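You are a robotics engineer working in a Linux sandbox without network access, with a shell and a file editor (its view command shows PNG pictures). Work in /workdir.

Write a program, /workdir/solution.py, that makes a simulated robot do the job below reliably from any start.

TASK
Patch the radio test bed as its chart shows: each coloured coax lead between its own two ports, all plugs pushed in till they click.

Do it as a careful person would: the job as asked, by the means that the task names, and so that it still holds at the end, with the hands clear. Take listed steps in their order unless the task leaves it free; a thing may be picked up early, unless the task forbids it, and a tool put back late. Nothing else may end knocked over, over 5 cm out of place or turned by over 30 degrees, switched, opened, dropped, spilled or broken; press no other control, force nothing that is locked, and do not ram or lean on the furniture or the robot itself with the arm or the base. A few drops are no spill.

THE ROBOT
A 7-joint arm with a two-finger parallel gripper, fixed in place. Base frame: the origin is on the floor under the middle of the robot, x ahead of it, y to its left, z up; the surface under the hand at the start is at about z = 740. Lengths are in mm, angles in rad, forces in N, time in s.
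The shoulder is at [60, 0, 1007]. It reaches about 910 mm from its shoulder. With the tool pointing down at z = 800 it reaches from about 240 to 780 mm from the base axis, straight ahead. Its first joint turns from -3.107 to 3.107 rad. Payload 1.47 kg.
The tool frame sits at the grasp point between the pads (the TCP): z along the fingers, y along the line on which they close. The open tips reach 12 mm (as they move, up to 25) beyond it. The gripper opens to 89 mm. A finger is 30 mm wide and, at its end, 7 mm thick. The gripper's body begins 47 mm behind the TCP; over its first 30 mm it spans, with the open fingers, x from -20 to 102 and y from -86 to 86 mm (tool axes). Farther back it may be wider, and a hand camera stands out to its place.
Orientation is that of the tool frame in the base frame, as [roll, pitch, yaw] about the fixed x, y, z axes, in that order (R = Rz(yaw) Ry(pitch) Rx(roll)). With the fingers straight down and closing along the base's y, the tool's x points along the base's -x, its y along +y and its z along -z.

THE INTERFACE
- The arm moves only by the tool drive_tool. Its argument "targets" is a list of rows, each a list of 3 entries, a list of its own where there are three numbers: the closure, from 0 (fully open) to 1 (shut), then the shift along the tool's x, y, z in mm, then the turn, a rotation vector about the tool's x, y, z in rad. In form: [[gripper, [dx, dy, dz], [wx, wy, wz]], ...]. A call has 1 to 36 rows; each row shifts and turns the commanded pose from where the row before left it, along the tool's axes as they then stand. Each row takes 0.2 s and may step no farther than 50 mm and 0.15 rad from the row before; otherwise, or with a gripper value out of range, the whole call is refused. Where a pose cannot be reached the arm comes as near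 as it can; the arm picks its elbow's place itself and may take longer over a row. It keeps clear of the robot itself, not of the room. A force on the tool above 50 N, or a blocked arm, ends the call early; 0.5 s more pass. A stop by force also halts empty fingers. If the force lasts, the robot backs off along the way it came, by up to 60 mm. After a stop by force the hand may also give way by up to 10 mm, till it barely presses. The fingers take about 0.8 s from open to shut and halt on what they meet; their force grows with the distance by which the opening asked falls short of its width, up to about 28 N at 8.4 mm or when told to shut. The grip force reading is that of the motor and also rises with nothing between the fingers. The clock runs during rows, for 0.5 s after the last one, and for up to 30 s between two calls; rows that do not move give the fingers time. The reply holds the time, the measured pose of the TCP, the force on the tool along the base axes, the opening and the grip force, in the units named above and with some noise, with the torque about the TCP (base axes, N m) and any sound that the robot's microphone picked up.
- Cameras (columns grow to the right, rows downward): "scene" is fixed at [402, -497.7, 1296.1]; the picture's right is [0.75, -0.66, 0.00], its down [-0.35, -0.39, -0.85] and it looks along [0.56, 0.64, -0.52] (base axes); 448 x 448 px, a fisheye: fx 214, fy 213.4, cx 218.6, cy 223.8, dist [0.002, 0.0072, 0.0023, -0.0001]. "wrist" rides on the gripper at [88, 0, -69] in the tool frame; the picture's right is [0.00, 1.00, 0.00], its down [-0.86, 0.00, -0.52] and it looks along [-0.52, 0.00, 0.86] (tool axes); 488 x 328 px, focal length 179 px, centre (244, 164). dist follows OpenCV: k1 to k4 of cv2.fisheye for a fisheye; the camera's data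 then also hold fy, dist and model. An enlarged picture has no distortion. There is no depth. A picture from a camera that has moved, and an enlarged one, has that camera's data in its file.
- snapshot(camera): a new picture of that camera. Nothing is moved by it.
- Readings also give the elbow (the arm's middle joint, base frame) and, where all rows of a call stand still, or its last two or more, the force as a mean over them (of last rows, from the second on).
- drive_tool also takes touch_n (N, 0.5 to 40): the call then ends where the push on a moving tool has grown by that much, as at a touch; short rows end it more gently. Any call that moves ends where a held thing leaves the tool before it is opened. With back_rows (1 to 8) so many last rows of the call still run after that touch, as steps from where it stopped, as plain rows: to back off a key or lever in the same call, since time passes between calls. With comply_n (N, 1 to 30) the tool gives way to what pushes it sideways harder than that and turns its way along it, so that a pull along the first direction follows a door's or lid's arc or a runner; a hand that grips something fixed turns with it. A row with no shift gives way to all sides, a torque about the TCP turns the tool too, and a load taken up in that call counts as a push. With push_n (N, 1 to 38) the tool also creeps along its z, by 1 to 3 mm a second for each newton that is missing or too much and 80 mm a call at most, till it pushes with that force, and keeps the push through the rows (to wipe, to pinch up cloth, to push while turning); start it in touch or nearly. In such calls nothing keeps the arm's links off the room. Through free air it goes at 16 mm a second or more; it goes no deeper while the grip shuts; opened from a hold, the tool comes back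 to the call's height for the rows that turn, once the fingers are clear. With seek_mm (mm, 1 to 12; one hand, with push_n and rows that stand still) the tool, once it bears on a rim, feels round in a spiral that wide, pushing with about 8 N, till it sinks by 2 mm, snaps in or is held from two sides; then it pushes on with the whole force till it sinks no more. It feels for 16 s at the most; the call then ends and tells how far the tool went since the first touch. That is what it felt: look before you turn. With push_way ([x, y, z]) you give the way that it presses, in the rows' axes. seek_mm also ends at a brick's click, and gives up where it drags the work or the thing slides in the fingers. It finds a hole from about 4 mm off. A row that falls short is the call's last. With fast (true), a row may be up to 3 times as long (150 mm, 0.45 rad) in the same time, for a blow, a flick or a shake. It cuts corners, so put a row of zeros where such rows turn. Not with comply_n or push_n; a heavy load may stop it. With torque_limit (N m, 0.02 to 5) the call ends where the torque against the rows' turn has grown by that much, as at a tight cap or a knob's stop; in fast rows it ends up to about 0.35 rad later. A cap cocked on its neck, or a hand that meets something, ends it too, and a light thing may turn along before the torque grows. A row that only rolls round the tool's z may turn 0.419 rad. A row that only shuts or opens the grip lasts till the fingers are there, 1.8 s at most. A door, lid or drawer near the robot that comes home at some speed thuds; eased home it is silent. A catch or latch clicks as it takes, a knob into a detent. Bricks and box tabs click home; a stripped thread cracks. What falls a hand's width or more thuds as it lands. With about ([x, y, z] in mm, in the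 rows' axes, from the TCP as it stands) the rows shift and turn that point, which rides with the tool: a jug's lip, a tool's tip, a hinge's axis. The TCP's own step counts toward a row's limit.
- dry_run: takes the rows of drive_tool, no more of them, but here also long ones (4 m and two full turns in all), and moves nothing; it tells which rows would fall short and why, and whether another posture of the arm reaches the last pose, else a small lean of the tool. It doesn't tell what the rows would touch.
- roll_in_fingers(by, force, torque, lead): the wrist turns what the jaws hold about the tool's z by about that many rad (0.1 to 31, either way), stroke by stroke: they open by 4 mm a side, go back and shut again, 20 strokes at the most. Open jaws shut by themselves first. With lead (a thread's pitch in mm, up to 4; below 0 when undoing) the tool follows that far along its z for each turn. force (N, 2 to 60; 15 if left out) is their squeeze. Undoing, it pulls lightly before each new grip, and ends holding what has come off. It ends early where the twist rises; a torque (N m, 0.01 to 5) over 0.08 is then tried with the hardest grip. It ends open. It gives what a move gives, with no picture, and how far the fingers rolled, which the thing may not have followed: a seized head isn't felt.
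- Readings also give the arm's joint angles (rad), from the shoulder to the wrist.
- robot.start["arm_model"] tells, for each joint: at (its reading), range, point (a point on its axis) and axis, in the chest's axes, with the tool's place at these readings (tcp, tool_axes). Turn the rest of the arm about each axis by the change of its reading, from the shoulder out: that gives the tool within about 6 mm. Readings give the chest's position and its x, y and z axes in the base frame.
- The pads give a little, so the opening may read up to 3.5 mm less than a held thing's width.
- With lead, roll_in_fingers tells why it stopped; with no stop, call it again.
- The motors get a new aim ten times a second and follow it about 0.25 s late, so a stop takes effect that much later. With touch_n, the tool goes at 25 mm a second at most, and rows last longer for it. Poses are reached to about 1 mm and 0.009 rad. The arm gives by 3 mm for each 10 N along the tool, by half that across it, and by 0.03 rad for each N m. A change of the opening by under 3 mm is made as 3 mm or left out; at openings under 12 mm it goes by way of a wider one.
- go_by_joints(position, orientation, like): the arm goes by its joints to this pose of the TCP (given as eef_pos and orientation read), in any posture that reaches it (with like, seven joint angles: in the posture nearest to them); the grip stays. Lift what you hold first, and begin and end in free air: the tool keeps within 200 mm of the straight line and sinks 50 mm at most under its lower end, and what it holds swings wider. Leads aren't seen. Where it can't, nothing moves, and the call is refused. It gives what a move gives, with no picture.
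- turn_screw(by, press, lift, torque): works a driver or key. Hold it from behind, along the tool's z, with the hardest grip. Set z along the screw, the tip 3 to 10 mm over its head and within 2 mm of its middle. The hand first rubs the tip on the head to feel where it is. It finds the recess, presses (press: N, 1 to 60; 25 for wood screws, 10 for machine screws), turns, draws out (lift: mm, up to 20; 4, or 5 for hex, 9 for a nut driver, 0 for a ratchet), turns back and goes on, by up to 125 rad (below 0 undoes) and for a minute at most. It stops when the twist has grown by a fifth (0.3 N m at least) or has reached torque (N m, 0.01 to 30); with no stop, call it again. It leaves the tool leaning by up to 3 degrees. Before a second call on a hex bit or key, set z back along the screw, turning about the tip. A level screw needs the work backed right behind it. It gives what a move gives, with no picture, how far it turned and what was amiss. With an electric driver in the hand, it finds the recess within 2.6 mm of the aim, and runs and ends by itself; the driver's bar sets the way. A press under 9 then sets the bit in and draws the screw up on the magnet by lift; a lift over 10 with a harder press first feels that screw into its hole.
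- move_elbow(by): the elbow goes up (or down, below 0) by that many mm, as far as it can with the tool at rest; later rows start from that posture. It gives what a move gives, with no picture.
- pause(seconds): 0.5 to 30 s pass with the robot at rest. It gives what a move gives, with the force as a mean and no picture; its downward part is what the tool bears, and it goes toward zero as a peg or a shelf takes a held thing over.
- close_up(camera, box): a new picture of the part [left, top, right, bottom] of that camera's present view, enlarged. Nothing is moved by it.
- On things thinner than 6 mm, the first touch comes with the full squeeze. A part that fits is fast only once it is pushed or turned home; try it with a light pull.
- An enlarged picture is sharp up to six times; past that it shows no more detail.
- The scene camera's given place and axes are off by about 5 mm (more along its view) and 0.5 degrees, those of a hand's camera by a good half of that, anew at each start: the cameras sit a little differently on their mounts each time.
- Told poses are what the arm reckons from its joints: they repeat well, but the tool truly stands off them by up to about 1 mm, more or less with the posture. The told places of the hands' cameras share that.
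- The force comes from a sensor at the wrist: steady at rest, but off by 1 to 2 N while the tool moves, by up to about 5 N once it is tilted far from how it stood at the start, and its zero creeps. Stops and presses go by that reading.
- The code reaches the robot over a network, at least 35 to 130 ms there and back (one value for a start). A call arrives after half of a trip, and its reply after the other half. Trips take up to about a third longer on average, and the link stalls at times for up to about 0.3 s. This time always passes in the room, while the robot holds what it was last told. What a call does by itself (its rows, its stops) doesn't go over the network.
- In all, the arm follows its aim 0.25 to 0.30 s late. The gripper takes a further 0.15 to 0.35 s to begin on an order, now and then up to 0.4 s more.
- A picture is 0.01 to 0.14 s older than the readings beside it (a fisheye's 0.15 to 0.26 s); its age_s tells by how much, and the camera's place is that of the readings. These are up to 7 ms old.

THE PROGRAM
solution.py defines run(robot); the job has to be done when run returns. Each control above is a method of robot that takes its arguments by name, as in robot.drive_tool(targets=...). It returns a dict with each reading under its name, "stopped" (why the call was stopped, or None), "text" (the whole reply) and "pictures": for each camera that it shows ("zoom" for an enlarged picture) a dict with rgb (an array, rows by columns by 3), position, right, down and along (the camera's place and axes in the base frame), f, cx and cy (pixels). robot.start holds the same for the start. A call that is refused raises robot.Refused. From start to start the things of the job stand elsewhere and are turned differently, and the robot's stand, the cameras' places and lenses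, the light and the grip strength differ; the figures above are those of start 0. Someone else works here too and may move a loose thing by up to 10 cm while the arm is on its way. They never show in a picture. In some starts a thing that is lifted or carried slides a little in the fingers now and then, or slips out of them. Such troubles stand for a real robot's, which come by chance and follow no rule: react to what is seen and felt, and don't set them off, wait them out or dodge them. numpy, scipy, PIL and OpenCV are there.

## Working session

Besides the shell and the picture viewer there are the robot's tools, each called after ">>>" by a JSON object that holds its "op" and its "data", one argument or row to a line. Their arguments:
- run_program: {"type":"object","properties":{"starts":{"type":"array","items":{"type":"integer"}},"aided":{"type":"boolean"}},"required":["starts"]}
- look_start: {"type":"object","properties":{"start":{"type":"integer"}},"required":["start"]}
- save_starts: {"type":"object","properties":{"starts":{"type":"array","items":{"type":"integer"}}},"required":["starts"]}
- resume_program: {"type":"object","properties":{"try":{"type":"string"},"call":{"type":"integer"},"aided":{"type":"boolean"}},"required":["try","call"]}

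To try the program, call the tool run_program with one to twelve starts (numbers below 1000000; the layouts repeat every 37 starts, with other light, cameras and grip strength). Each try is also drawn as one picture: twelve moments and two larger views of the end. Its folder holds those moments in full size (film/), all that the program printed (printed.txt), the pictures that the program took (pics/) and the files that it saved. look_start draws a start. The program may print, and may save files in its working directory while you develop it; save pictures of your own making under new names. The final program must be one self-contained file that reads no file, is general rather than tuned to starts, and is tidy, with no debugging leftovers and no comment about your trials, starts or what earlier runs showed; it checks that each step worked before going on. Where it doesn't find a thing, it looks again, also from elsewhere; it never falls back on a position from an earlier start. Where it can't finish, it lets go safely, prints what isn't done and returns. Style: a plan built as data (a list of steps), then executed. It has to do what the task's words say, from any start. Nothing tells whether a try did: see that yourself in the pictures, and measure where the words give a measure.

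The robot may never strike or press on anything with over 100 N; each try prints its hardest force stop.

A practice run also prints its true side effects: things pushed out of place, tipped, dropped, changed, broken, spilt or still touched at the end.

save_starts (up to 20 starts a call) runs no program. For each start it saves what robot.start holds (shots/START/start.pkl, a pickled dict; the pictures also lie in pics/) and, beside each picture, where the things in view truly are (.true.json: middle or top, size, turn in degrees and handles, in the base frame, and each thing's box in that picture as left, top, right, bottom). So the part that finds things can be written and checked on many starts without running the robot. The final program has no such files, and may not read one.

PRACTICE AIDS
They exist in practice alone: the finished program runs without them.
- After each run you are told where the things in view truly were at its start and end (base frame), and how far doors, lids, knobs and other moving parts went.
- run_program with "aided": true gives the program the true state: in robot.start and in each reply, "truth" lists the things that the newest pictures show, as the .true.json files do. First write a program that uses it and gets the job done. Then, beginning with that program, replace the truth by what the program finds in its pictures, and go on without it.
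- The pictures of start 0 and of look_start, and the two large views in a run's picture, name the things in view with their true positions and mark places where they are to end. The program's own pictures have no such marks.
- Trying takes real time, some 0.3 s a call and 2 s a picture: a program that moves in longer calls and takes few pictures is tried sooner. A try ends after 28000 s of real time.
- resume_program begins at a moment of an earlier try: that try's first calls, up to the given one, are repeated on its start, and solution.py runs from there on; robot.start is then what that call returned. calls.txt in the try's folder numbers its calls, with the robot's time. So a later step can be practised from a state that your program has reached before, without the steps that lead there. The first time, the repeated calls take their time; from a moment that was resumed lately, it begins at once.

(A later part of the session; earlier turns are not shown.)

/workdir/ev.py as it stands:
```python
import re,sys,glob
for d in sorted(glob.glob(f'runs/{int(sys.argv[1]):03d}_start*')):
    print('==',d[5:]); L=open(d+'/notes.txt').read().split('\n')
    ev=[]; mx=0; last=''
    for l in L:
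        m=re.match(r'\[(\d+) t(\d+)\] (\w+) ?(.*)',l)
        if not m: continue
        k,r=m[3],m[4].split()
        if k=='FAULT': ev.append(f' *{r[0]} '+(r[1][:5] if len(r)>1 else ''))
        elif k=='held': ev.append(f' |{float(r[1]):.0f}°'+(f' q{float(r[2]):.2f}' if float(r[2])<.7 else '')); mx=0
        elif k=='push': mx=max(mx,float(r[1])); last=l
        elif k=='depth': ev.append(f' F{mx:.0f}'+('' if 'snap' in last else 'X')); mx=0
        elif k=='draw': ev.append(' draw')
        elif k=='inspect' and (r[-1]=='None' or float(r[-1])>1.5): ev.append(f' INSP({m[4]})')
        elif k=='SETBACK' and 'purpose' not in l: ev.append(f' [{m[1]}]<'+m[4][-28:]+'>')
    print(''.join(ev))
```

```bash
cd /workdir && python3 ev.py 27 2>&1 | tail -60
```

```text
== 027_start1014
 |1° F13 |2° F11 |1° F13 |1° F10 |3° F11 |1° F23 |-0° F13 draw |0° F18 |1° F14 |1° F12 |0° F14 |1° F14
== 027_start1053
 |2° F11 |3° F15 |4° F17X F14X F16 |3° F18 |2° F10 |1° F14 |3° F11 |3° F19 |1° F13 |1° F14 |4° F14 |2° F10
== 027_start1091
 draw |3° F12 |3° F23 |1° F15 |1° F20 |-0° F14 |2° F15 |-1° F10 |1° F17 |1° F12 draw |0° F21 |0° F20 |0° F12
== 027_start1131
 draw |1° F14 |1° F12 draw |4° F15 |2° F20 |2° F14 |1° F15 |-1° F16 |1° F13 |1° F17 |2° F10 |2° F16 |1° F12
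== 027_start1170
 draw |3° F14 |1° F19 |1° F11 |3° F17 |2° F13 |1° F10 |3° F13 draw |1° F19 |2° F15 |1° F13 |2° F13 |1° F21
== 027_start741
 draw |2° F14 |3° F20 |4° F13 |2° F12 |3° F12 draw [119]<gers did not reach the bench> draw |2° F20 |1° F17 |1° F11 |1° F19 |2° F12 |1° F14 |2° F20
== 027_start779
 |1° F13 |-2° F22 |3° F11 |0° F24 |2° F11 |0° F11 |1° F13 |0° F19 |-1° F11 |3° F15 |1° F11 |1° F20
== 027_start817
 |4° F13 |2° F12 |4° F10 |3° F18 |2° F16 |2° F17 |2° F13 |1° F22 |0° F18 |1° F15 |1° F12 |2° F22
== 027_start855
 |2° F11 |2° F12 |1° F10 |-2° F22 |2° F13 |1° F16 |1° F10 |1° F17 |2° F15 |0° F18 |1° F13 |1° F12
== 027_start894
 |0° F13 |-3° F17 |1° F11 |1° F14 |1° F12 |2° F13 |2° F14 draw |0° F13 |-1° F12 |-0° F14 |0° F18 |0° F14
== 027_start932
 |0° F10 |3° F12 |3° F16 |2° F19 |1° F16 draw |-0° F15 |1° F11 |2° F14 |-0° F13 |0° F14 |1° F12 |0° F12
== 027_start975
 |1° F10 |1° F13 |-2° F13 |1° F10 |0° F15 draw |1° F13 |0° F14 |2° F23 |1° F12 |-0° F14 |1° F14 |3° F14
```

```bash
cd /workdir && cat src/a_base.py
```

```text
"""Patch the radio test bed as its chart shows.

The wrist camera finds the instruments, their ports and the leads, and reads the chart.
Each plug is then taken from above by its body, carried to its port and pushed in till it
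clicks. Lengths are in mm, angles in rad, forces in N; a heading is an angle about the vertical.
"""
import itertools
from collections import Counter
from dataclasses import dataclass, field, replace

import cv2
import numpy as np
from scipy.sparse.csgraph import dijkstra
from scipy.spatial.distance import cdist
from scipy.spatial.transform import Rotation

UP = np.array([0.0, 0.0, 1.0])

# Arm and hand.
WRIST_BACK, WRIST_SIDE = 247.0, 76.0    # from the TCP to the wrist's centre
STRETCH_MIN, STRETCH_MAX = 150.0, 634.0  # usable distance from the shoulder to that centre
FULL_GAP, GRASP_GAP, NARROW_GAP, CABLE_GAP = 89.0, 20.0, 16.0, 13.0
FINGER_TIP, FINGER_HALF, FINGER_THICK = 25.0, 15.0, 7.8
FINGERS_HALF, KNUCKLES_HALF = 26.0, 61.0  # half the hand's width, low down and at an instrument's top
PLUG_LIFT, CABLE_LIFT, HIGH_LIFT = 1.5, 0.6, 4.8  # how far over the bench the fingers shut; high clears a cable
TILTS = (0.0, 0.15, 0.3, 0.45)           # leans of the hand that lengthen its reach
ROLLS = (0.0, 0.2, 0.4)                  # rolls of a held plug about its axis that lengthen it too
STAND_OFF = 10.0                         # from pin to panel while a plug is let down
SNAG = 12.0                              # the pull at which a carried lead counts as caught
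PUSH_LIMIT = 31.0                        # a harder push would slide an instrument
PROBES = [(0, 0), (0, -2), (1.75, 1), (-1.75, 1), (1.75, -1), (-1.75, -1), (0, 2), (0, -4), (0, 4)]  # (left, up) of a hole
ROUNDS = 3                               # how often the leads that are left over are gone through
FREE_ROWS = 172                          # rows of the wrist picture that the fingers never hide

# Instruments: name -> width and the side offsets of its groups of three ports, left to right.
INSTRUMENTS = {"transmitter": (180.0, [0.0]), "emulator": (340.0, [82.5, -82.5]), "receiver": (180.0, [0.0])}
PORT_NAMES = ["transmitter A", "transmitter B", "transmitter C", "IN 1", "IN 2", "IN 3",
              "OUT 1", "OUT 2", "OUT 3", "receiver A", "receiver B", "receiver C"]
ROW_OWNERS = [name for name, (_, rows) in INSTRUMENTS.items() for _ in rows]
BOX_DEPTH, BOX_HEIGHT, BOX_SPACING = 160.0, 68.0, 300.0
LETTERING_BACK, LETTERING_HALF = 28.0, np.array([20.0, 70.0])  # the patch of a top that names a row of ports
PORT_HEIGHT, PORT_PITCH, RING_RADIUS = 40.0, 45.0, 9.5
NOMINAL_BENCH = 740.0

# A plug along its axis, from its middle: pin, collar, body, cone.
TIP, COLLAR_FRONT, BODY_FRONT, BODY_BACK, CONE_BACK = 24.0, 16.0, 11.0, -14.0, -24.0
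PIVOT = -3.0     # about where a held plug pitches between the fingers
TETHER = 310.0   # how far apart a lead's plugs may safely be taken
PIN_RADIUS, COLLAR_RADIUS, BODY_RADIUS, CABLE_RADIUS = 3.25, 6.0, 6.5, 2.1

# Hue ranges (degrees) of the leads once the bench has been balanced to its own colour.
HUES = {"red": (-18, 11), "orange": (11, 35), "yellow": (35, 62), "green": (95, 170),
        "blue": (198, 245), "purple": (250, 305)}
COLOURS = list(HUES)
BENCH_RGB = np.array([176.0, 164.0, 138.0])


class Setback(Exception):
    """A step did not work; the job may still be finished another way."""


# ---------------------------------------------------------------- geometry

def ahead(heading):
    return np.array([np.cos(heading), np.sin(heading), 0.0])


def leftward(heading):
    return np.array([-np.sin(heading), np.cos(heading), 0.0])


def heading_of(vector):
    return float(np.arctan2(vector[1], vector[0]))


def wrap(angle):
    return (angle + np.pi) % (2 * np.pi) - np.pi


def at_height(point, z):
    return np.array([point[0], point[1], z], float)


def flat_distance(a, b):
    return float(np.hypot(a[0] - b[0], a[1] - b[1]))


def upward(heading, roll):
    """The vertical, leant to the left of a heading by the roll."""
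    return np.cos(roll) * UP + np.sin(roll) * leftward(heading)


def tool_frame(heading, tilt=0.0, roll=0.0):
    """Fingers down, camera side towards the heading, finger tips swung forward by the tilt."""
    x = np.cos(tilt) * ahead(heading) + np.sin(tilt) * upward(heading, roll)
    z = np.sin(tilt) * ahead(heading) - np.cos(tilt) * upward(heading, roll)
    return np.column_stack([x, np.cross(z, x), z])


def attitude(rot):
    """The heading, tilt and roll of a tool frame."""
    heading = heading_of(np.cross(UP, rot[:, 1]))
    return heading, np.arctan2(rot[:, 2] @ ahead(heading), rot[:, 0] @ ahead(heading)), np.arcsin(rot[2, 1])


def lattice(*axes):
    """All combinations of the given values, one to a row."""
    return np.stack(np.meshgrid(*axes, indexing="ij"), -1).reshape(-1, len(axes)).astype(float)


def place(points, origin, heading):
    """Flat points given as (ahead, left) of a pose, in the base frame."""
    points = np.asarray(points, float)
    return origin + points[..., :1] * ahead(heading) + points[..., 1:2] * leftward(heading)


def outside(points, middle, heading, half):
    """Level distance of points from a rectangle; below zero inside it."""
    offset = np.asarray(points) - middle
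    out = np.abs(np.stack([offset @ ahead(heading), offset @ leftward(heading)], -1)) - half
    return np.linalg.norm(np.maximum(out, 0), axis=-1) + np.minimum(out.max(-1), 0)


# ---------------------------------------------------------------- the arm

class Arm:
    """Moves the tool to poses of the base frame and keeps the latest readings."""

    def __init__(self, robot):
        self.robot = robot
        self.shoulder = np.add(robot.start["chest position"], robot.start["arm_model"]["point"][1])
        self.closure = 0.0
        self.read(robot.start)
        self.aim = self.pos

    def read(self, reply):
        self.pos = np.array(reply["eef_pos"], float)
        self.rot = Rotation.from_euler("xyz", reply["orientation"]).as_matrix()
        self.joints = np.array(reply["joint angles"], float)
        self.force = np.array(reply.get("mean force", reply["contact_force"]), float)
        self.gap = reply["finger_gap"]
        self.heard = str(reply.get("heard", ""))
        self.stopped = reply["stopped"]

    def azimuth(self, point):
        return heading_of(point - self.shoulder)

    def stretch(self, pos, rot):
        """Distance from the shoulder to the wrist's centre at a tool pose."""
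        axis = rot[:, 2]
        back = pos - WRIST_BACK * axis - self.shoulder
        along = back @ axis
        return float(np.hypot(along, np.linalg.norm(back - along * axis) - WRIST_SIDE))

    def reaches(self, pos, rot):
        facing_out = abs(wrap(attitude(rot)[0] - self.azimuth(pos))) < 2.75
        return facing_out and STRETCH_MIN < self.stretch(pos, rot) < STRETCH_MAX

    def drive(self, rows, **options):
        """Run rows of (shift, turn); False if they were stopped early."""
        rows = [[self.closure, [float(v) for v in shift], [float(v) for v in turn]] for shift, turn in rows]
        for first in range(0, len(rows), 36):
            try:
                self.read(self.robot.drive_tool(targets=rows[first:first + 36], **options))
            except self.robot.Refused as refusal:
                self.stopped = str(refusal)
            if self.stopped:
                return False
        return True

    def rest(self, count):
        return [(np.zeros(3), np.zeros(3))] * count

    def follow(self, poses, step=40.0, settle=1, **options):
        """Go through the poses on straight lines; False if stopped early."""
        pos, rot, rows = self.pos, self.rot, []
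        for goal, goal_rot in poses:
            turn = Rotation.from_matrix(rot.T @ goal_rot).as_rotvec()
            count = int(max(np.linalg.norm(goal - pos) / step, np.linalg.norm(turn) / 0.13)) + 1
            for _ in range(count):
                rows.append((rot.T @ (goal - pos) / count, turn / count))
                rot = rot @ Rotation.from_rotvec(turn / count).as_matrix()
            pos = goal
        done = self.drive(rows + self.rest(settle), **options)
        self.aim = self.pos
        return done

    def move(self, pos, rot=None, **options):
        return self.follow([(pos, self.rot if rot is None else rot)], **options)

    def shift(self, offset):
        """Shift the commanded place, from which a loaded tool stands off, by a short step."""
        done = self.drive([(self.rot.T @ offset, np.zeros(3))] + self.rest(2))
        self.aim = self.aim + offset if done else self.pos

    def relax(self, free):
        """Give way till the force is again what it was in free air."""
        self.shift(self.pos - self.aim)
        for _ in range(6):
            load = self.force - free
            if np.linalg.norm(load) < 2.5:
                return
            self.shift(0.35 * load * min(1.0, 20 / np.linalg.norm(load)))

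    def touch(self, way):
        """Go along a way till the tool bears lightly on something; False if it meets nothing."""
        free, direction = self.force, way / np.linalg.norm(way)
        if self.move(self.pos + way, step=2, settle=0, touch_n=3):
            return False
        for _ in range(5):
            self.shift(0.8 * direction)
            if (free - self.force) @ direction > 1.5:
                return True
        return False

    def trim(self, pos, rot):
        """Take out what is left of the error at a pose in free air."""
        for _ in range(2):
            turn = Rotation.from_matrix(self.rot.T @ rot).magnitude()
            if np.linalg.norm(pos - self.pos) < 0.7 and turn < 0.01:
                return
            self.move(pos, rot)

    def travel(self, pos, rot, floor, **options):
        """Go to a pose round the shoulder, crossing no lower than the floor."""
        def polar(point, frame):
            bearing, (heading, *lean) = self.azimuth(point), attitude(frame)
            return np.array([bearing, flat_distance(point, self.shoulder), max(point[2], floor), wrap(heading - bearing), *lean])

        start, end = polar(self.pos, self.rot), polar(pos, rot)
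        start[3] = wrap(start[3] + self.joints[6]) - self.joints[6]
        count = int(max(abs(end[0] - start[0]) / 0.07, abs(end[3] - start[3]) / 0.2)) + 1
        poses = [(at_height(self.pos, floor), self.rot)] if self.pos[2] < floor - 3 else []
        for share in np.arange(1, count + 1) / count:
            bearing, radius, z, heading, *lean = start + share * (end - start)
            poses.append((at_height(self.shoulder + radius * ahead(bearing), z), tool_frame(bearing + heading, *lean)))
        if pos[2] < floor:
            poses.append((pos, rot))
        if not self.follow(poses, step=46.0, settle=2, **options) or np.linalg.norm(self.pos - pos) > 12:
            raise Setback(f"the arm did not get to its place ({self.stopped})")

    def unwind(self, pos, rot):
        """Go by joints to a pose in free air, in the plain elbow-up posture; False if there is no such way."""
        like = [self.azimuth(pos), -0.3, 0.0, 2.0, 0.0, 1.0, 0.0]
        orientation = Rotation.from_matrix(rot).as_euler("xyz").tolist()
        try:
            self.read(self.robot.go_by_joints(position=[float(v) for v in pos], orientation=orientation, like=like))
        except self.robot.Refused:
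            return False
        return self.drive(self.rest(2))

    def twisted(self):
        swivel = abs(np.sin(self.joints[1]) * np.sin(self.joints[2]))
        return swivel > 0.2 or abs(self.joints[2]) > 1.0 or abs(self.joints[4]) > 0.7

    def set_gap(self, gap):
        self.closure = float(np.clip(1 - gap / FULL_GAP, 0, 1))
        self.drive(self.rest(3))


# ---------------------------------------------------------------- pictures

@dataclass
class View:
    """A colour-balanced picture with its pinhole camera (axes: right, down, along)."""
    rgb: np.ndarray
    position: np.ndarray
    axes: np.ndarray
    f: float
    centre: np.ndarray

    def project(self, points):
        local = (np.asarray(points, float) - self.position) @ self.axes
        return self.centre + self.f * local[..., :2] / np.maximum(local[..., 2:], 1e-3)

    def rays(self, pixels):
        flat = (np.asarray(pixels, float) - self.centre) / self.f
        return np.concatenate([flat, np.ones_like(flat[..., :1])], -1) @ self.axes.T


def sample(image, pixels):
    """Bilinear values of an image at (column, row) places; zero outside."""
    pixels = np.asarray(pixels, np.float32)
    count = pixels.size // 2
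    padded = np.zeros((-(-count // 1024) * 1024, 2), np.float32)
    padded[:count] = pixels.reshape(-1, 2)
    values = cv2.remap(np.asarray(image, np.float32), padded.reshape(-1, 1024, 2), None, cv2.INTER_LINEAR)
    return values.reshape(len(padded), -1)[:count].reshape(pixels.shape[:-1] + image.shape[2:])


def hsv(rgb):
    """Hue in degrees from -40, saturation, and value as a share of the bench's."""
    hue, saturation, value = cv2.split(cv2.cvtColor(np.asarray(rgb, np.float32), cv2.COLOR_RGB2HSV))
    return (hue + 40) % 360 - 40, saturation, value / BENCH_RGB[0]


def lead_labels(rgb, span):
    """For each pixel the index of its lead colour, or -1. A highlight narrower than the span counts with its lead."""
    hue, saturation, value = hsv(rgb)
    labels = np.full(hue.shape, -1, np.int8)
    for index, (colour, (low, high)) in enumerate(HUES.items()):
        vivid = {"yellow": 0.48, "orange": 0.46, "red": 0.42}.get(colour, 0.3)
        strength = saturation / vivid * ((hue >= low) & (hue < high) & (value > 0.2))
        enclosed = cv2.morphologyEx((strength > 1).astype(np.uint8), cv2.MORPH_CLOSE, np.ones((span, span)))
        labels[(strength > 0.7) & (enclosed > 0)] = index
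    return labels


def goldness(rgb):
    hue, saturation, value = hsv(rgb)
    return np.clip((saturation - 0.35) / 0.25, 0, 1) * ((hue > 22) & (hue < 62) & (value > 0.2))


def bench_mask(rgb):
    hue, saturation, value = hsv(rgb)
    return (hue > 24) & (hue < 66) & (saturation > 0.13) & (saturation < 0.38) & (value > 0.35)


class Map:
    """Pictures laid flat on a level plane: columns run along the heading, rows to its left.

    What lies behind a screen, given by the corners of a convex thing, is left out."""

    def __init__(self, views, middle, heading, half, mm, screens=()):
        self.views, self.middle, self.heading, self.mm = views, np.asarray(middle, float), heading, mm
        self.half = np.round(np.asarray(half, float) / mm)
        points = self.points()
        self.rgb = np.zeros(points.shape, np.float32)
        self.seen = np.zeros(points.shape[:2], bool)
        for view in views:
            pixels, free = view.project(points), np.ones(view.rgb.shape[:2], np.uint8)
            for corners in screens:
                cv2.fillConvexPoly(free, cv2.convexHull(np.clip(view.project(corners), -2e4, 2e4).astype(np.int32)), 0)
            inside = (sample(free, pixels) > 0.99) & ~self.seen
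            if inside.any():
                self.rgb[inside] = sample(view.rgb, pixels[inside])
                self.seen |= inside

    def point(self, pixels):
        return place((np.asarray(pixels, float) - self.half) * self.mm, self.middle, self.heading)

    def points(self):
        return self.point(np.stack(np.meshgrid(*map(np.arange, 2 * self.half + 1)), -1))

    def pixel(self, points):
        offset = np.asarray(points, float) - self.middle
        return np.stack([offset @ ahead(self.heading), offset @ leftward(self.heading)], -1) / self.mm + self.half


class Eye:
    """The wrist camera, with its colour balance and its true seat on the hand."""

    def __init__(self, robot, arm):
        self.robot, self.arm = robot, arm
        told = robot.start["pictures"]["wrist"]
        self.size = np.array(told["rgb"].shape[1::-1], float)
        self.f, self.centre = told["f"], np.array([told["cx"], told["cy"]])
        self.axes = arm.rot.T @ np.column_stack([told["right"], told["down"], told["along"]])
        self.told_seat = arm.rot.T @ (told["position"] - arm.pos)
        self.seat = self.told_seat.copy()
        self.gain = np.ones(3)

    def take(self, box=None):
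        """A picture of the whole view, or an enlarged one of a box in it."""
        if box is None:
            told = self.robot.snapshot(camera="wrist")["pictures"]["wrist"]
        else:
            told = self.robot.close_up(camera="wrist", box=[int(round(v)) for v in box])["pictures"]["zoom"]
        position = told["position"] + self.arm.rot @ (self.seat - self.told_seat)
        return View((told["rgb"] * self.gain).astype(np.float32), position,
                    np.column_stack([told["right"], told["down"], told["along"]]),
                    told["f"], np.array([told["cx"], told["cy"]]) - 0.5)

    def balance(self, view):
        """Set the colour balance by the bench in a picture, and give that picture anew."""
        change = BENCH_RGB / bench_colour(view.rgb / self.gain) / self.gain
        self.gain = self.gain * change
        return replace(view, rgb=(view.rgb * change).astype(np.float32))

    def outlook(self, pose=None):
        """The camera, without a picture, at a tool pose or the present one."""
        pos, rot = pose or (self.arm.pos, self.arm.rot)
        return View(None, pos + rot @ self.seat, rot @ self.axes, self.f, self.centre)

    def frame(self, points):
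        """One enlarged picture that holds the points as far as the camera sees them."""
        pixels = np.clip(self.outlook().project(points), 0, self.size)
        low, high = pixels.min(0), pixels.max(0)
        half = self.size / 2 * np.clip(np.max((high - low) / self.size), 1 / 6, 1)
        middle = np.clip((low + high) / 2, half, self.size - half)
        return self.take([*(middle - half), *(middle + half)])

    def tiles(self, points, zoom):
        """Enlarged pictures that together cover the points, above the fingers."""
        pixels = np.clip(self.outlook().project(points), 0, [self.size[0], FREE_ROWS])
        low, high, tile = pixels.min(0), pixels.max(0), self.size / zoom
        starts = []
        for axis, limit in enumerate([self.size[0], FREE_ROWS]):
            count = int(np.ceil((high[axis] - low[axis] - 4) / (tile[axis] - 2)))
            first = np.linspace(low[axis], high[axis] - tile[axis], count) if count > 1 \
                else [(low[axis] + high[axis] - tile[axis]) / 2]
            starts.append(np.clip(first, 0, limit - tile[axis]))
        return [self.take([*corner, *(corner + tile)]) for corner in lattice(*starts)]

    def pose(self, points, tilt):
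        """Outward-facing tool poses of one tilt that put the camera at the points, or as near as the arm gets."""
        heading = self.arm.azimuth(points[0])
        for shift in np.arange(0, 300, 10.0):
            for lean in sorted(np.arange(tilt % 0.1, max(tilt, 0.75) + 0.01, 0.1), key=lambda t: abs(t - tilt)):
                rot = tool_frame(heading, lean)
                places = [point - shift * ahead(heading) - rot @ self.seat for point in points]
                if all(self.arm.reaches(pos, rot) for pos in places):
                    return places, rot
        raise Setback("no place to look from")
```

```bash
cd /workdir && cat src/b_find.py src/c_leads.py
```

```text
# ---------------------------------------------------------------- finding the equipment

def bench_colour(rgb):
    """The bench's colour as this camera shows it: the commonest warm tone."""
    pixels = rgb.reshape(-1, 3)[::3] + 1.0
    warmth = np.log(pixels[:, 0] / pixels[:, 2])
    tint = np.log(pixels[:, 1] / np.sqrt(pixels[:, 0] * pixels[:, 2]))
    weight = pixels.sum(1) * np.clip(warmth + 0.1, 0, 0.4) * (np.abs(tint - 0.1) < 0.15)
    counts, edges = np.histogram(warmth, np.arange(-0.1, 0.9, 0.02), weights=weight)
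    peak = edges[np.argmax(np.convolve(counts, [1, 2, 3, 2, 1], "same"))] + 0.01
    return np.median(pixels[(np.abs(warmth - peak) < 0.04) & (weight > 0)], axis=0)


def finger_corners(view):
    """The outer corners of the two finger tips in a picture of them over the bench."""
    bright = cv2.GaussianBlur(view.rgb.max(2), (0, 0), 0.8)
    level = (np.percentile(bright[-40:], 8) + np.median(bright[:60])) / 2
    _, parts = cv2.connectedComponents((bright < level).astype(np.uint8))
    middle, corners = bright.shape[1] // 2, []
    for side, columns in ((-1, slice(0, middle)), (1, slice(middle, None))):
        bottom = parts[-1, columns]
        if not bottom.any():
            raise Setback("a finger is not in the picture")
        finger = parts == np.bincount(bottom[bottom > 0]).argmax()
        top = int(np.argmax(finger.sum(1) > 8))
        rows = np.arange(top + 6, min(top + 40, len(finger)))
        edge = [side * np.max(side * np.nonzero(finger[row])[0]) + side * 0.5 for row in rows]
        line = np.polyfit(rows, edge, 1)
        if top < 3 or np.std(edge - np.polyval(line, rows)) > 0.8:
            raise Setback("a finger's outline is not clear")
        inner = (np.polyval(line, top) - side * np.arange(6, 16)).astype(int)
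        row = np.mean(np.argmax(finger[:, inner], axis=0)) - 0.5
        corners.append([np.polyval(line, row), row])
    return np.array(corners)


@dataclass
class Box:
    """An instrument: the middle of its top and the heading in which plugs go into it."""
    name: str
    middle: np.ndarray
    heading: float

    @property
    def half(self):
        return np.array([BOX_DEPTH, INSTRUMENTS[self.name][0]]) / 2

    def hull(self, margin=0.0):
        corners = place((self.half + margin) * lattice([-1, 1], [-1, 1]), self.middle, self.heading)
        return np.concatenate([corners + margin * UP, corners - BOX_HEIGHT * UP])

    def clearance(self, points):
        return outside(points, self.middle, self.heading, self.half)


def find_box(view, name, shoulder, near, within):
    """The best match for an instrument's top within a distance of a point, or None."""
    mm, width, bench = 4.0, INSTRUMENTS[name][0], bench_mask(view.rgb)
    if bench.mean() < 0.05:
        return None
    hue, saturation, value = hsv(view.rgb / np.median(hsv(view.rgb)[2][bench]))
    tone = {"transmitter": (saturation < 0.135) & (value > 1.06),
            "emulator": (saturation < 0.3) & (value > 0.25) & (value < 1.06) & (view.rgb[..., 2] > 0.96 * view.rgb[..., 0]),
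            "receiver": (saturation > 0.35) & (hue > 190) & (hue < 235)}[name]
    masks = replace(view, rgb=np.dstack([tone, bench, np.ones_like(tone)]).astype(np.float32))
    best, best_score = None, 0.45
    for heading in heading_of(near - shoulder) + np.radians(np.arange(-72, 73, 4)):
        flat = Map([masks], near, heading, [within + 240] * 2, mm)

        def total(depth, breadth, forward=0.0):
            size = (int(depth / mm) | 1, int(breadth / mm) | 1)
            sums = cv2.boxFilter(flat.rgb, -1, size, normalize=False, borderType=cv2.BORDER_CONSTANT)
            return np.roll(sums, -int(forward / mm), axis=1) * mm * mm

        inside, front = total(BOX_DEPTH, width), total(60, width, -BOX_DEPTH / 2 - 55)
        border = total(BOX_DEPTH + 40, width + 40) - inside
        score = inside[..., 0] / (BOX_DEPTH * width) - 0.8 * border[..., 0] / (border[..., 2] + 1)
        offset, outward = flat.points() - near, (flat.points() - shoulder)[..., :2]
        distance = np.hypot(offset[..., 0], offset[..., 1])
        score *= (distance <= within) & (front[..., 1] > 0.55 * front[..., 2] + 500)
        score *= outward @ ahead(heading)[:2] > 0.55 * np.linalg.norm(outward, axis=-1)
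        row, column = np.unravel_index(np.argmax(score), score.shape)
        if score[row, column] > best_score:
            best, best_score = Box(name, flat.point([column, row]), float(heading)), score[row, column]
    return best


def fit_rings(view, middle, heading, reach, turn):
    """Fit a row of three gold port rings near a guess: its middle, heading and how well it fits."""
    gold = goldness(view.rgb).astype(np.float32)
    angles = np.radians(np.arange(-30, 211, 20))

    def ring_points(radius):
        rim = np.column_stack([radius * np.cos(angles), radius * np.sin(angles)])
        return np.concatenate([rim + [offset, 0] for offset in (-PORT_PITCH, 0, PORT_PITCH)])

    def scores(poses, image, inner, outer):
        total = 0.0
        for sign, radius in ((1, inner), (-1, outer)):
            side, height = ring_points(radius).T
            turned = heading + poses[:, 2:]
            points = place(poses[:, :2], middle, heading)[:, None] + np.stack(
                [-np.sin(turned) * side, np.cos(turned) * side, height + 0 * turned], -1)
            total = total + sign * sample(image, view.project(points)).mean(1)
        return total

    soft = cv2.GaussianBlur(gold, (0, 0), 1.5)
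    poses = lattice(np.arange(-reach, reach + 1, 2.0), np.arange(-reach, reach + 1, 3.0),
                    np.arange(-turn, turn + 0.01, 0.04))
    coarse = np.concatenate([scores(part, soft, 6.5, 13.0) for part in np.array_split(poses, len(poses) // 4000 + 1)])
    pose = poses[np.argmax(coarse)]
    for step in (0.8, 0.3, 0.1):
        poses = pose + lattice(*[np.arange(-4, 5)] * 3) * [step, step, step / 60]
        pose = poses[np.argmax(scores(poses, soft, RING_RADIUS - 1.3, RING_RADIUS + 1.3))]
    return place(pose[:2], middle, heading), heading + pose[2], float(scores(pose[None], gold, 7.0, 12.5)[0])


def sheet_outline(view):
    """The outline of the largest white sheet in a picture."""
    _, saturation, value = hsv(view.rgb)
    white = (saturation < 0.16) & (value > 0.72 * np.percentile(value, 93))
    white = cv2.morphologyEx(white.astype(np.uint8), cv2.MORPH_CLOSE, np.ones((7, 7)))
    white = cv2.morphologyEx(white, cv2.MORPH_OPEN, np.ones((3, 3)))
    outlines, _ = cv2.findContours(white, cv2.RETR_EXTERNAL, cv2.CHAIN_APPROX_SIMPLE)
    if not outlines:
        raise Setback("no chart in view")
    return cv2.convexHull(max(outlines, key=cv2.contourArea))[:, 0]


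def read_wires(view):
    """The wire colour at each of the twelve ports in the chart's diagram, left to right, or None.

    Just below the drawn ports a level line crosses twelve wires, each colour twice."""
    hue, saturation, _ = hsv(view.rgb)
    saturation = saturation * cv2.fillConvexPoly(np.zeros(hue.shape, np.uint8), sheet_outline(view), 1)
    columns, votes = np.arange(hue.shape[1]), Counter()
    for slope, row in lattice(np.arange(-0.2, 0.21, 0.02), np.arange(len(hue))):
        rows = np.clip(np.round(row + slope * (columns - len(columns) / 2)).astype(int), 0, len(hue) - 1)
        runs = np.flatnonzero(np.diff(np.r_[0, saturation[rows, columns] > 0.27, 0])).reshape(-1, 2)
        if len(runs) == len(PORT_NAMES) and np.diff(runs).max() < len(columns) / 35:
            cores = [a + np.argmax(saturation[rows[a:b], columns[a:b]]) for a, b in runs]
            wires = tuple(colour for tint in hue[rows[cores], cores]
                          for colour, (low, high) in HUES.items() if low <= tint < high)
            if all(wires.count(colour) == 2 for colour in COLOURS):
                votes[wires] += 1
    wires, count = (votes.most_common(1) or [(None, 0)])[0]
    return wires if count >= max(6, 0.7 * sum(votes.values())) else None


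# ---------------------------------------------------------------- finding the leads

@dataclass
class Plug:
    colour: str
    middle: np.ndarray
    heading: float
    roll: float = 0.0

    def at(self, along, side=0.0):
        return place([along, side], self.middle, self.heading)

    def hull(self, margin=0.0):
        corners = place(lattice([CONE_BACK - margin, TIP + margin], [-BODY_RADIUS - margin, BODY_RADIUS + margin]),
                        self.middle, self.heading)
        return np.concatenate([corners - (BODY_RADIUS + margin) * UP, corners + (BODY_RADIUS + margin) * UP])


@dataclass
class Hold:
    """A place on a cable, with the length of cable from there to its plug and the room round it."""
    pose: Plug
    length: float
    room: float

    def drag(self, plug, goal):
        """Where the plug ends up when the cable is held here and moved to a goal."""
        if self.length < 60:
            offset = [(plug.middle - self.pose.middle) @ axis(self.pose.heading) for axis in (ahead, leftward)]
            return replace(plug, middle=goal.at(*offset), heading=plug.heading + goal.heading - self.pose.heading)
        if flat_distance(plug.middle, goal.middle) < self.length:
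            return plug
        heading = heading_of(plug.middle - goal.middle)
        return replace(plug, middle=goal.middle + self.length * ahead(heading), heading=heading)


def plug_radius(along):
    return np.interp(along, [CONE_BACK, BODY_BACK, BODY_FRONT, COLLAR_FRONT, COLLAR_FRONT + 0.1, TIP, TIP + 0.1],
                     [CABLE_RADIUS, BODY_RADIUS, BODY_RADIUS, COLLAR_RADIUS, PIN_RADIUS, PIN_RADIUS, -1.0])


class LeadMap(Map):
    """A map at the height of the plugs' axes, with each lead's colour marked."""

    def __init__(self, *arguments):
        super().__init__(*arguments)
        self.labels = lead_labels(self.rgb, int(7 / self.mm) | 1)

    def mask(self, colour):
        return (self.labels == COLOURS.index(colour)).astype(np.uint8)

    def plugs(self, colour):
        """The plugs of one colour, the best match first."""
        size = int(5 / self.mm) | 1
        own = cv2.morphologyEx(self.mask(colour), cv2.MORPH_CLOSE, np.ones((size, size)))
        thickness = cv2.distanceTransform(own, cv2.DIST_L2, 5) * self.mm
        count, _, _, centres = cv2.connectedComponentsWithStats((thickness > 4.0).astype(np.uint8))
        metal = (self.labels == COLOURS.index("yellow")) | (goldness(self.rgb) > 0.3)
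        image = cv2.GaussianBlur(np.dstack([self.mask(colour), metal]).astype(np.float32), (0, 0), 0.7 / self.mm)
        found, bench = [], bench_mask(self.rgb)
        for score, plug in sorted((self.fit(image, colour, self.point(centre)) for centre in centres[1:count][:24]),
                                  key=lambda match: -match[0]):
            solid = self.area(self.mask(colour), plug, (-12, 8), (0, 5)) > 130
            on_bench = self.area(bench, plug, (CONE_BACK, TIP), (8, 20)) > 60
            if score > 0.5 and solid and on_bench and all(flat_distance(plug.middle, other.middle) > 10 for other in found):
                found.append(plug)
        return found

    def fit(self, image, colour, near):
        """Lay a plug's shape, coloured body and gold tip, on the map near a point."""
        shape = lattice(np.arange(CONE_BACK - 12, TIP + 7) + 0.5, np.arange(-10, 11))
        inside, front = np.abs(shape[:, 1]) < plug_radius(shape[:, 0]), shape[:, 0] > BODY_FRONT
        weights = np.column_stack([2.0 * (inside & ~front) - 1, np.where(inside, front, -0.5 * front)])
        if colour == "yellow":
            weights[front] = np.column_stack([0.0 * inside, 2.0 * inside - 1])[front]

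        def scores(poses):
            cos, sin = np.cos(poses[:, 2:]), np.sin(poses[:, 2:])
            along, side = shape[:, 0] + poses[:, :1], shape[:, 1] + poses[:, 1:2]
            points = near + np.stack([cos * along - sin * side, sin * along + cos * side, 0 * side], -1)
            return (sample(image, self.pixel(points)) * weights).sum((1, 2)) / inside.sum()

        poses = lattice(np.arange(-9, 10, 3), [0], np.arange(0, 2 * np.pi, 0.12))
        pose = poses[np.argmax(scores(poses))]
        for step in (1.0, 0.4, 0.15):
            poses = pose + lattice(*[np.arange(-2, 3)] * 3) * [step, step, step / 25]
            pose = poses[np.argmax(scores(poses))]
        return scores(pose[None])[0], Plug(colour, place(pose[:2], near, pose[2]), float(wrap(pose[2])))

    def area(self, mask, pose, along, side):
        """How many mm2 a mask covers in a pair of strips, one on either side of a pose."""
        sides = np.arange(*side) + 0.5
        points = place(lattice(np.arange(*along) + 0.5, np.r_[-sides, sides]), pose.middle, pose.heading)
        return float(sample(mask, self.pixel(points)).sum())

    def opened(self, mask, width):
        """A mask without what is narrower than a width."""
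        size = max(2, round(width / self.mm))
        return cv2.morphologyEx(mask.astype(np.uint8), cv2.MORPH_OPEN, np.ones((size, size)))

    def distance(self, mask):
        return cv2.distanceTransform((mask == 0).astype(np.uint8), cv2.DIST_L2, 5) * self.mm

    def others(self, *colours):
        """Where leads lie that have none of these colours."""
        return self.opened((self.labels >= 0) & ~np.isin(self.labels, [COLOURS.index(colour) for colour in colours]), 1.5)

    def room(self, colour):
        """How far each place is from other leads and, less a margin, from what is not bench."""
        off_bench = self.opened(~bench_mask(self.rgb) & (self.labels < 0), 8)
        return np.minimum(self.distance(self.others(colour)), self.distance(off_bench) - 14)

    def crowded(self, plug, back):
        """Whether a lead lies where the fingers, set back that far on a plug, come down and close."""
        return self.area(self.others(plug.colour), plug, (-23 - back, 10 - back), (8, 19)) > 10

    def blocked(self, plug, back):
        """Whether a lead lies over a plug, or another plug where the fingers would come down."""
        others = self.others(plug.colour)
        over = (self.area(others, plug, (CONE_BACK - 2 - back, BODY_FRONT - 3), (0, 5)) +
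                self.area(self.others(plug.colour, "yellow", "orange"), plug, (BODY_FRONT, TIP), (0, 5)))
        return over > 14 or self.area(self.distance(others == 0) > 4.2, plug, (-26 - back, 14 - back), (7, 21)) > 3

    def lying_over(self, plug):
        """The colours of the leads that hide a part of a plug's own."""
        line = [plug.at(along) for along in np.arange(BODY_FRONT - 3, CONE_BACK, -3)]
        line += [pose.at(along) for pose in self.trace(plug, 250) for along in (1.5, 0)]
        found = set()
        for colour in set(COLOURS) - {plug.colour}:
            _, parts, stats, _ = cv2.connectedComponentsWithStats(self.mask(colour))
            large = (stats[:, cv2.CC_STAT_AREA] * self.mm ** 2 > 170)[parts] & (parts > 0)
            if (sample(large, self.pixel(line)) > 0.9).any():
                found.add(colour)
        return found

    def bare(self, seat):
        """Whether the bench shows where a plug should be."""
        own, bench = (self.area(mask, seat, (BODY_BACK, 6), (0, 5)) for mask in (self.mask(seat.colour), bench_mask(self.rgb)))
        return own < 90 and bench > 60

    def stands_out(self, seat):
        """How far a plug's body reaches back beyond where it would end if it were home."""
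        along = np.arange(BODY_BACK + 4, CONE_BACK - 14, -0.5)
        points = place(lattice(along, np.arange(-16, 16.1, 0.5)), seat.middle, seat.heading)
        width = sample(self.mask(seat.colour), self.pixel(points)).reshape(len(along), -1).sum(1) * 0.5
        return (BODY_BACK + CONE_BACK) / 2 - along[np.argmin(width > BODY_RADIUS + CABLE_RADIUS)]

    def trace(self, plug, length):
        """Poses along a plug's cable, 3 mm apart, as far as it can be followed."""
        own = cv2.GaussianBlur(self.mask(plug.colour).astype(np.float32), (0, 0), 1.2 / self.mm)
        point, heading, path, lost = plug.at(CONE_BACK), plug.heading, [], 0
        while len(path) < length / 3 and lost < 7:
            turns = heading + np.linspace(-0.45, 0.45, 19)
            behind = np.array([[point - step * ahead(turn) for step in (3, 6, 9, 12)] for turn in turns])
            strength = sample(own, self.pixel(behind)).mean(1) - 0.15 * np.abs(turns - heading)
            lost = 0 if strength.max() > 0.35 else lost + 1
            heading = heading if lost else turns[np.argmax(strength)]
            point = point - 3 * ahead(heading)
            path.append(Plug(plug.colour, point, float(heading)))
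        return path[:len(path) - lost]

    def holds(self, plug, room):
        """The places at which a plug's cable is straight and free enough to be held."""
        cable = self.trace(plug, 270)
        for index in range(4, len(cable) - 6, 3):
            before, after = cable[index - 4], cable[index + 6]
            pose = replace(cable[index], heading=heading_of(before.middle - after.middle))
            least = float(sample(room, self.pixel([pose.at(along) for along in (-18, -6, 6)])).min())
            if abs(wrap(before.heading - after.heading)) < 0.8 and least > FINGER_THICK + 3:
                yield Hold(pose, 3 * (index + 1) - CONE_BACK, least)

    def far_end(self, plug):
        """The pose of the other plug of a plug's lead, judged by where the cable ends; or None."""
        points = self.points()[::2, ::2][self.opened(self.mask(plug.colour), 2)[::2, ::2] > 0]
        points = points[np.argsort(np.linalg.norm(points - plug.at(CONE_BACK), axis=1))[:2500]]
        if not len(points) or flat_distance(points[0], plug.middle) > 70:
            return None
        gaps = cdist(points, points)
        along = np.nan_to_num(dijkstra(gaps * (gaps < 22), indices=0), posinf=0.0)
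        end, last = np.argmax(along), along.max()
        tip, tail = (points[(last - along <= far) & (last - along >= near) & (gaps[end] <= far)] for near, far in ((0, 5), (25, 50)))
        if last < 150 or not len(tail):
            return None
        heading = heading_of(tip.mean(0) - tail.mean(0))
        return Plug(plug.colour, tip.mean(0) - (BODY_FRONT - 2) * ahead(heading), heading)


def poses_round(pose):
    """Poses to which a lead may be moved from this one, the least upsetting first."""
    moves = lattice([30, 50, 75, 100, 130, 165], np.arange(-3, 3.1, 0.5), [-0.5, 0, 0.5])
    moves = moves[np.argsort(moves[:, 0] * (1 + 0.3 * np.abs(moves[:, 1])) + 40 * np.abs(moves[:, 2]))]
    return [replace(pose, middle=pose.middle - length * ahead(pose.heading + way), heading=pose.heading + turn)
            for length, way, turn in moves]


def held_outline():
    """Points just inside and just outside a held plug's outline as the hand camera sees it: (along, left, up)."""
    arcs = [(TIP, 2.2, (-85, -30), 1), (TIP - 1.2, PIN_RADIUS, (-35, 0), 0), (TIP - 2.5, PIN_RADIUS, (-5, 5), 0),
            (COLLAR_FRONT, COLLAR_RADIUS, (-42, -22), 0), (COLLAR_FRONT, COLLAR_RADIUS, (-18, 5), 0),
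            (BODY_BACK + 1.2, BODY_RADIUS + 0.2, (25, 36), -1), (BODY_BACK + 1.2, BODY_RADIUS + 0.2, (38, 50), -1)]
    pairs = [[(along + out * lead, side * (radius + out) * np.cos(angle), (radius + out) * np.sin(angle))
              for out in (-0.45, 0.45)]
             for along, radius, span, lead in arcs for angle in np.radians(np.linspace(*span, 4)) for side in (-1, 1)]
    return np.array(pairs)


def fit_held(view, plug):
    """How far a held plug has slid ahead and pitched up from where it should be, and how well that fits."""
    outline = held_outline()
    chroma = view.rgb / (view.rgb.sum(2, keepdims=True) + 12)
    body = sample(chroma, view.project(place(lattice(np.arange(-8, 3), [-3, 0, 3]), plug.middle + 6 * UP, plug.heading)))
    ground = sample(view.rgb.min(2), view.project(place(lattice(np.arange(20, 30), [-9, -7, 7, 9]), plug.middle, plug.heading)))
    not_gold = np.clip(view.rgb.min(2) / (np.median(ground) + 1), 0.3, 0.9) / 0.6
    not_body = np.clip(np.linalg.norm(chroma - np.median(body, axis=0), axis=2), 0.08, 0.22) / 0.14
    outside = np.maximum(not_body - 0.08 / 0.14, not_gold - 0.5)
    image, rear = np.dstack([not_gold, outside]), (outline[:, 0, 0] < 0).astype(int)

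    def contrast(poses, blur):
        slide, pitch, side = poses.T[:, :, None, None]
        along, up = outline[..., 0] - PIVOT, outline[..., 2]
        along, up = PIVOT + slide + np.cos(pitch) * along - np.sin(pitch) * up, np.sin(pitch) * along + np.cos(pitch) * up
        points = place(np.stack([along, outline[..., 1] + side], -1), plug.middle, plug.heading) + up[..., None] * UP
        values = sample(cv2.GaussianBlur(image, (0, 0), blur), view.project(points))
        return (values[:, :, 1] - values[:, :, 0])[:, np.arange(len(rear)), rear].mean(1)

    poses = lattice(np.arange(-10, 10.1, 0.4), np.arange(-0.6, 0.61, 0.015), [-0.5, 0, 0.5])
    pose = poses[np.argmax(contrast(poses, 1.5) - 0.1 * np.abs(poses[:, 1]))]
    for step in (0.2, 0.07):
        poses = pose + lattice(*[np.arange(-4, 5)] * 3) * [step, step / 25, step]
        pose = poses[np.argmax(contrast(poses, 0.7))]
    return pose[0], pose[1], float(contrast(pose[None], 0.7)[0])
```

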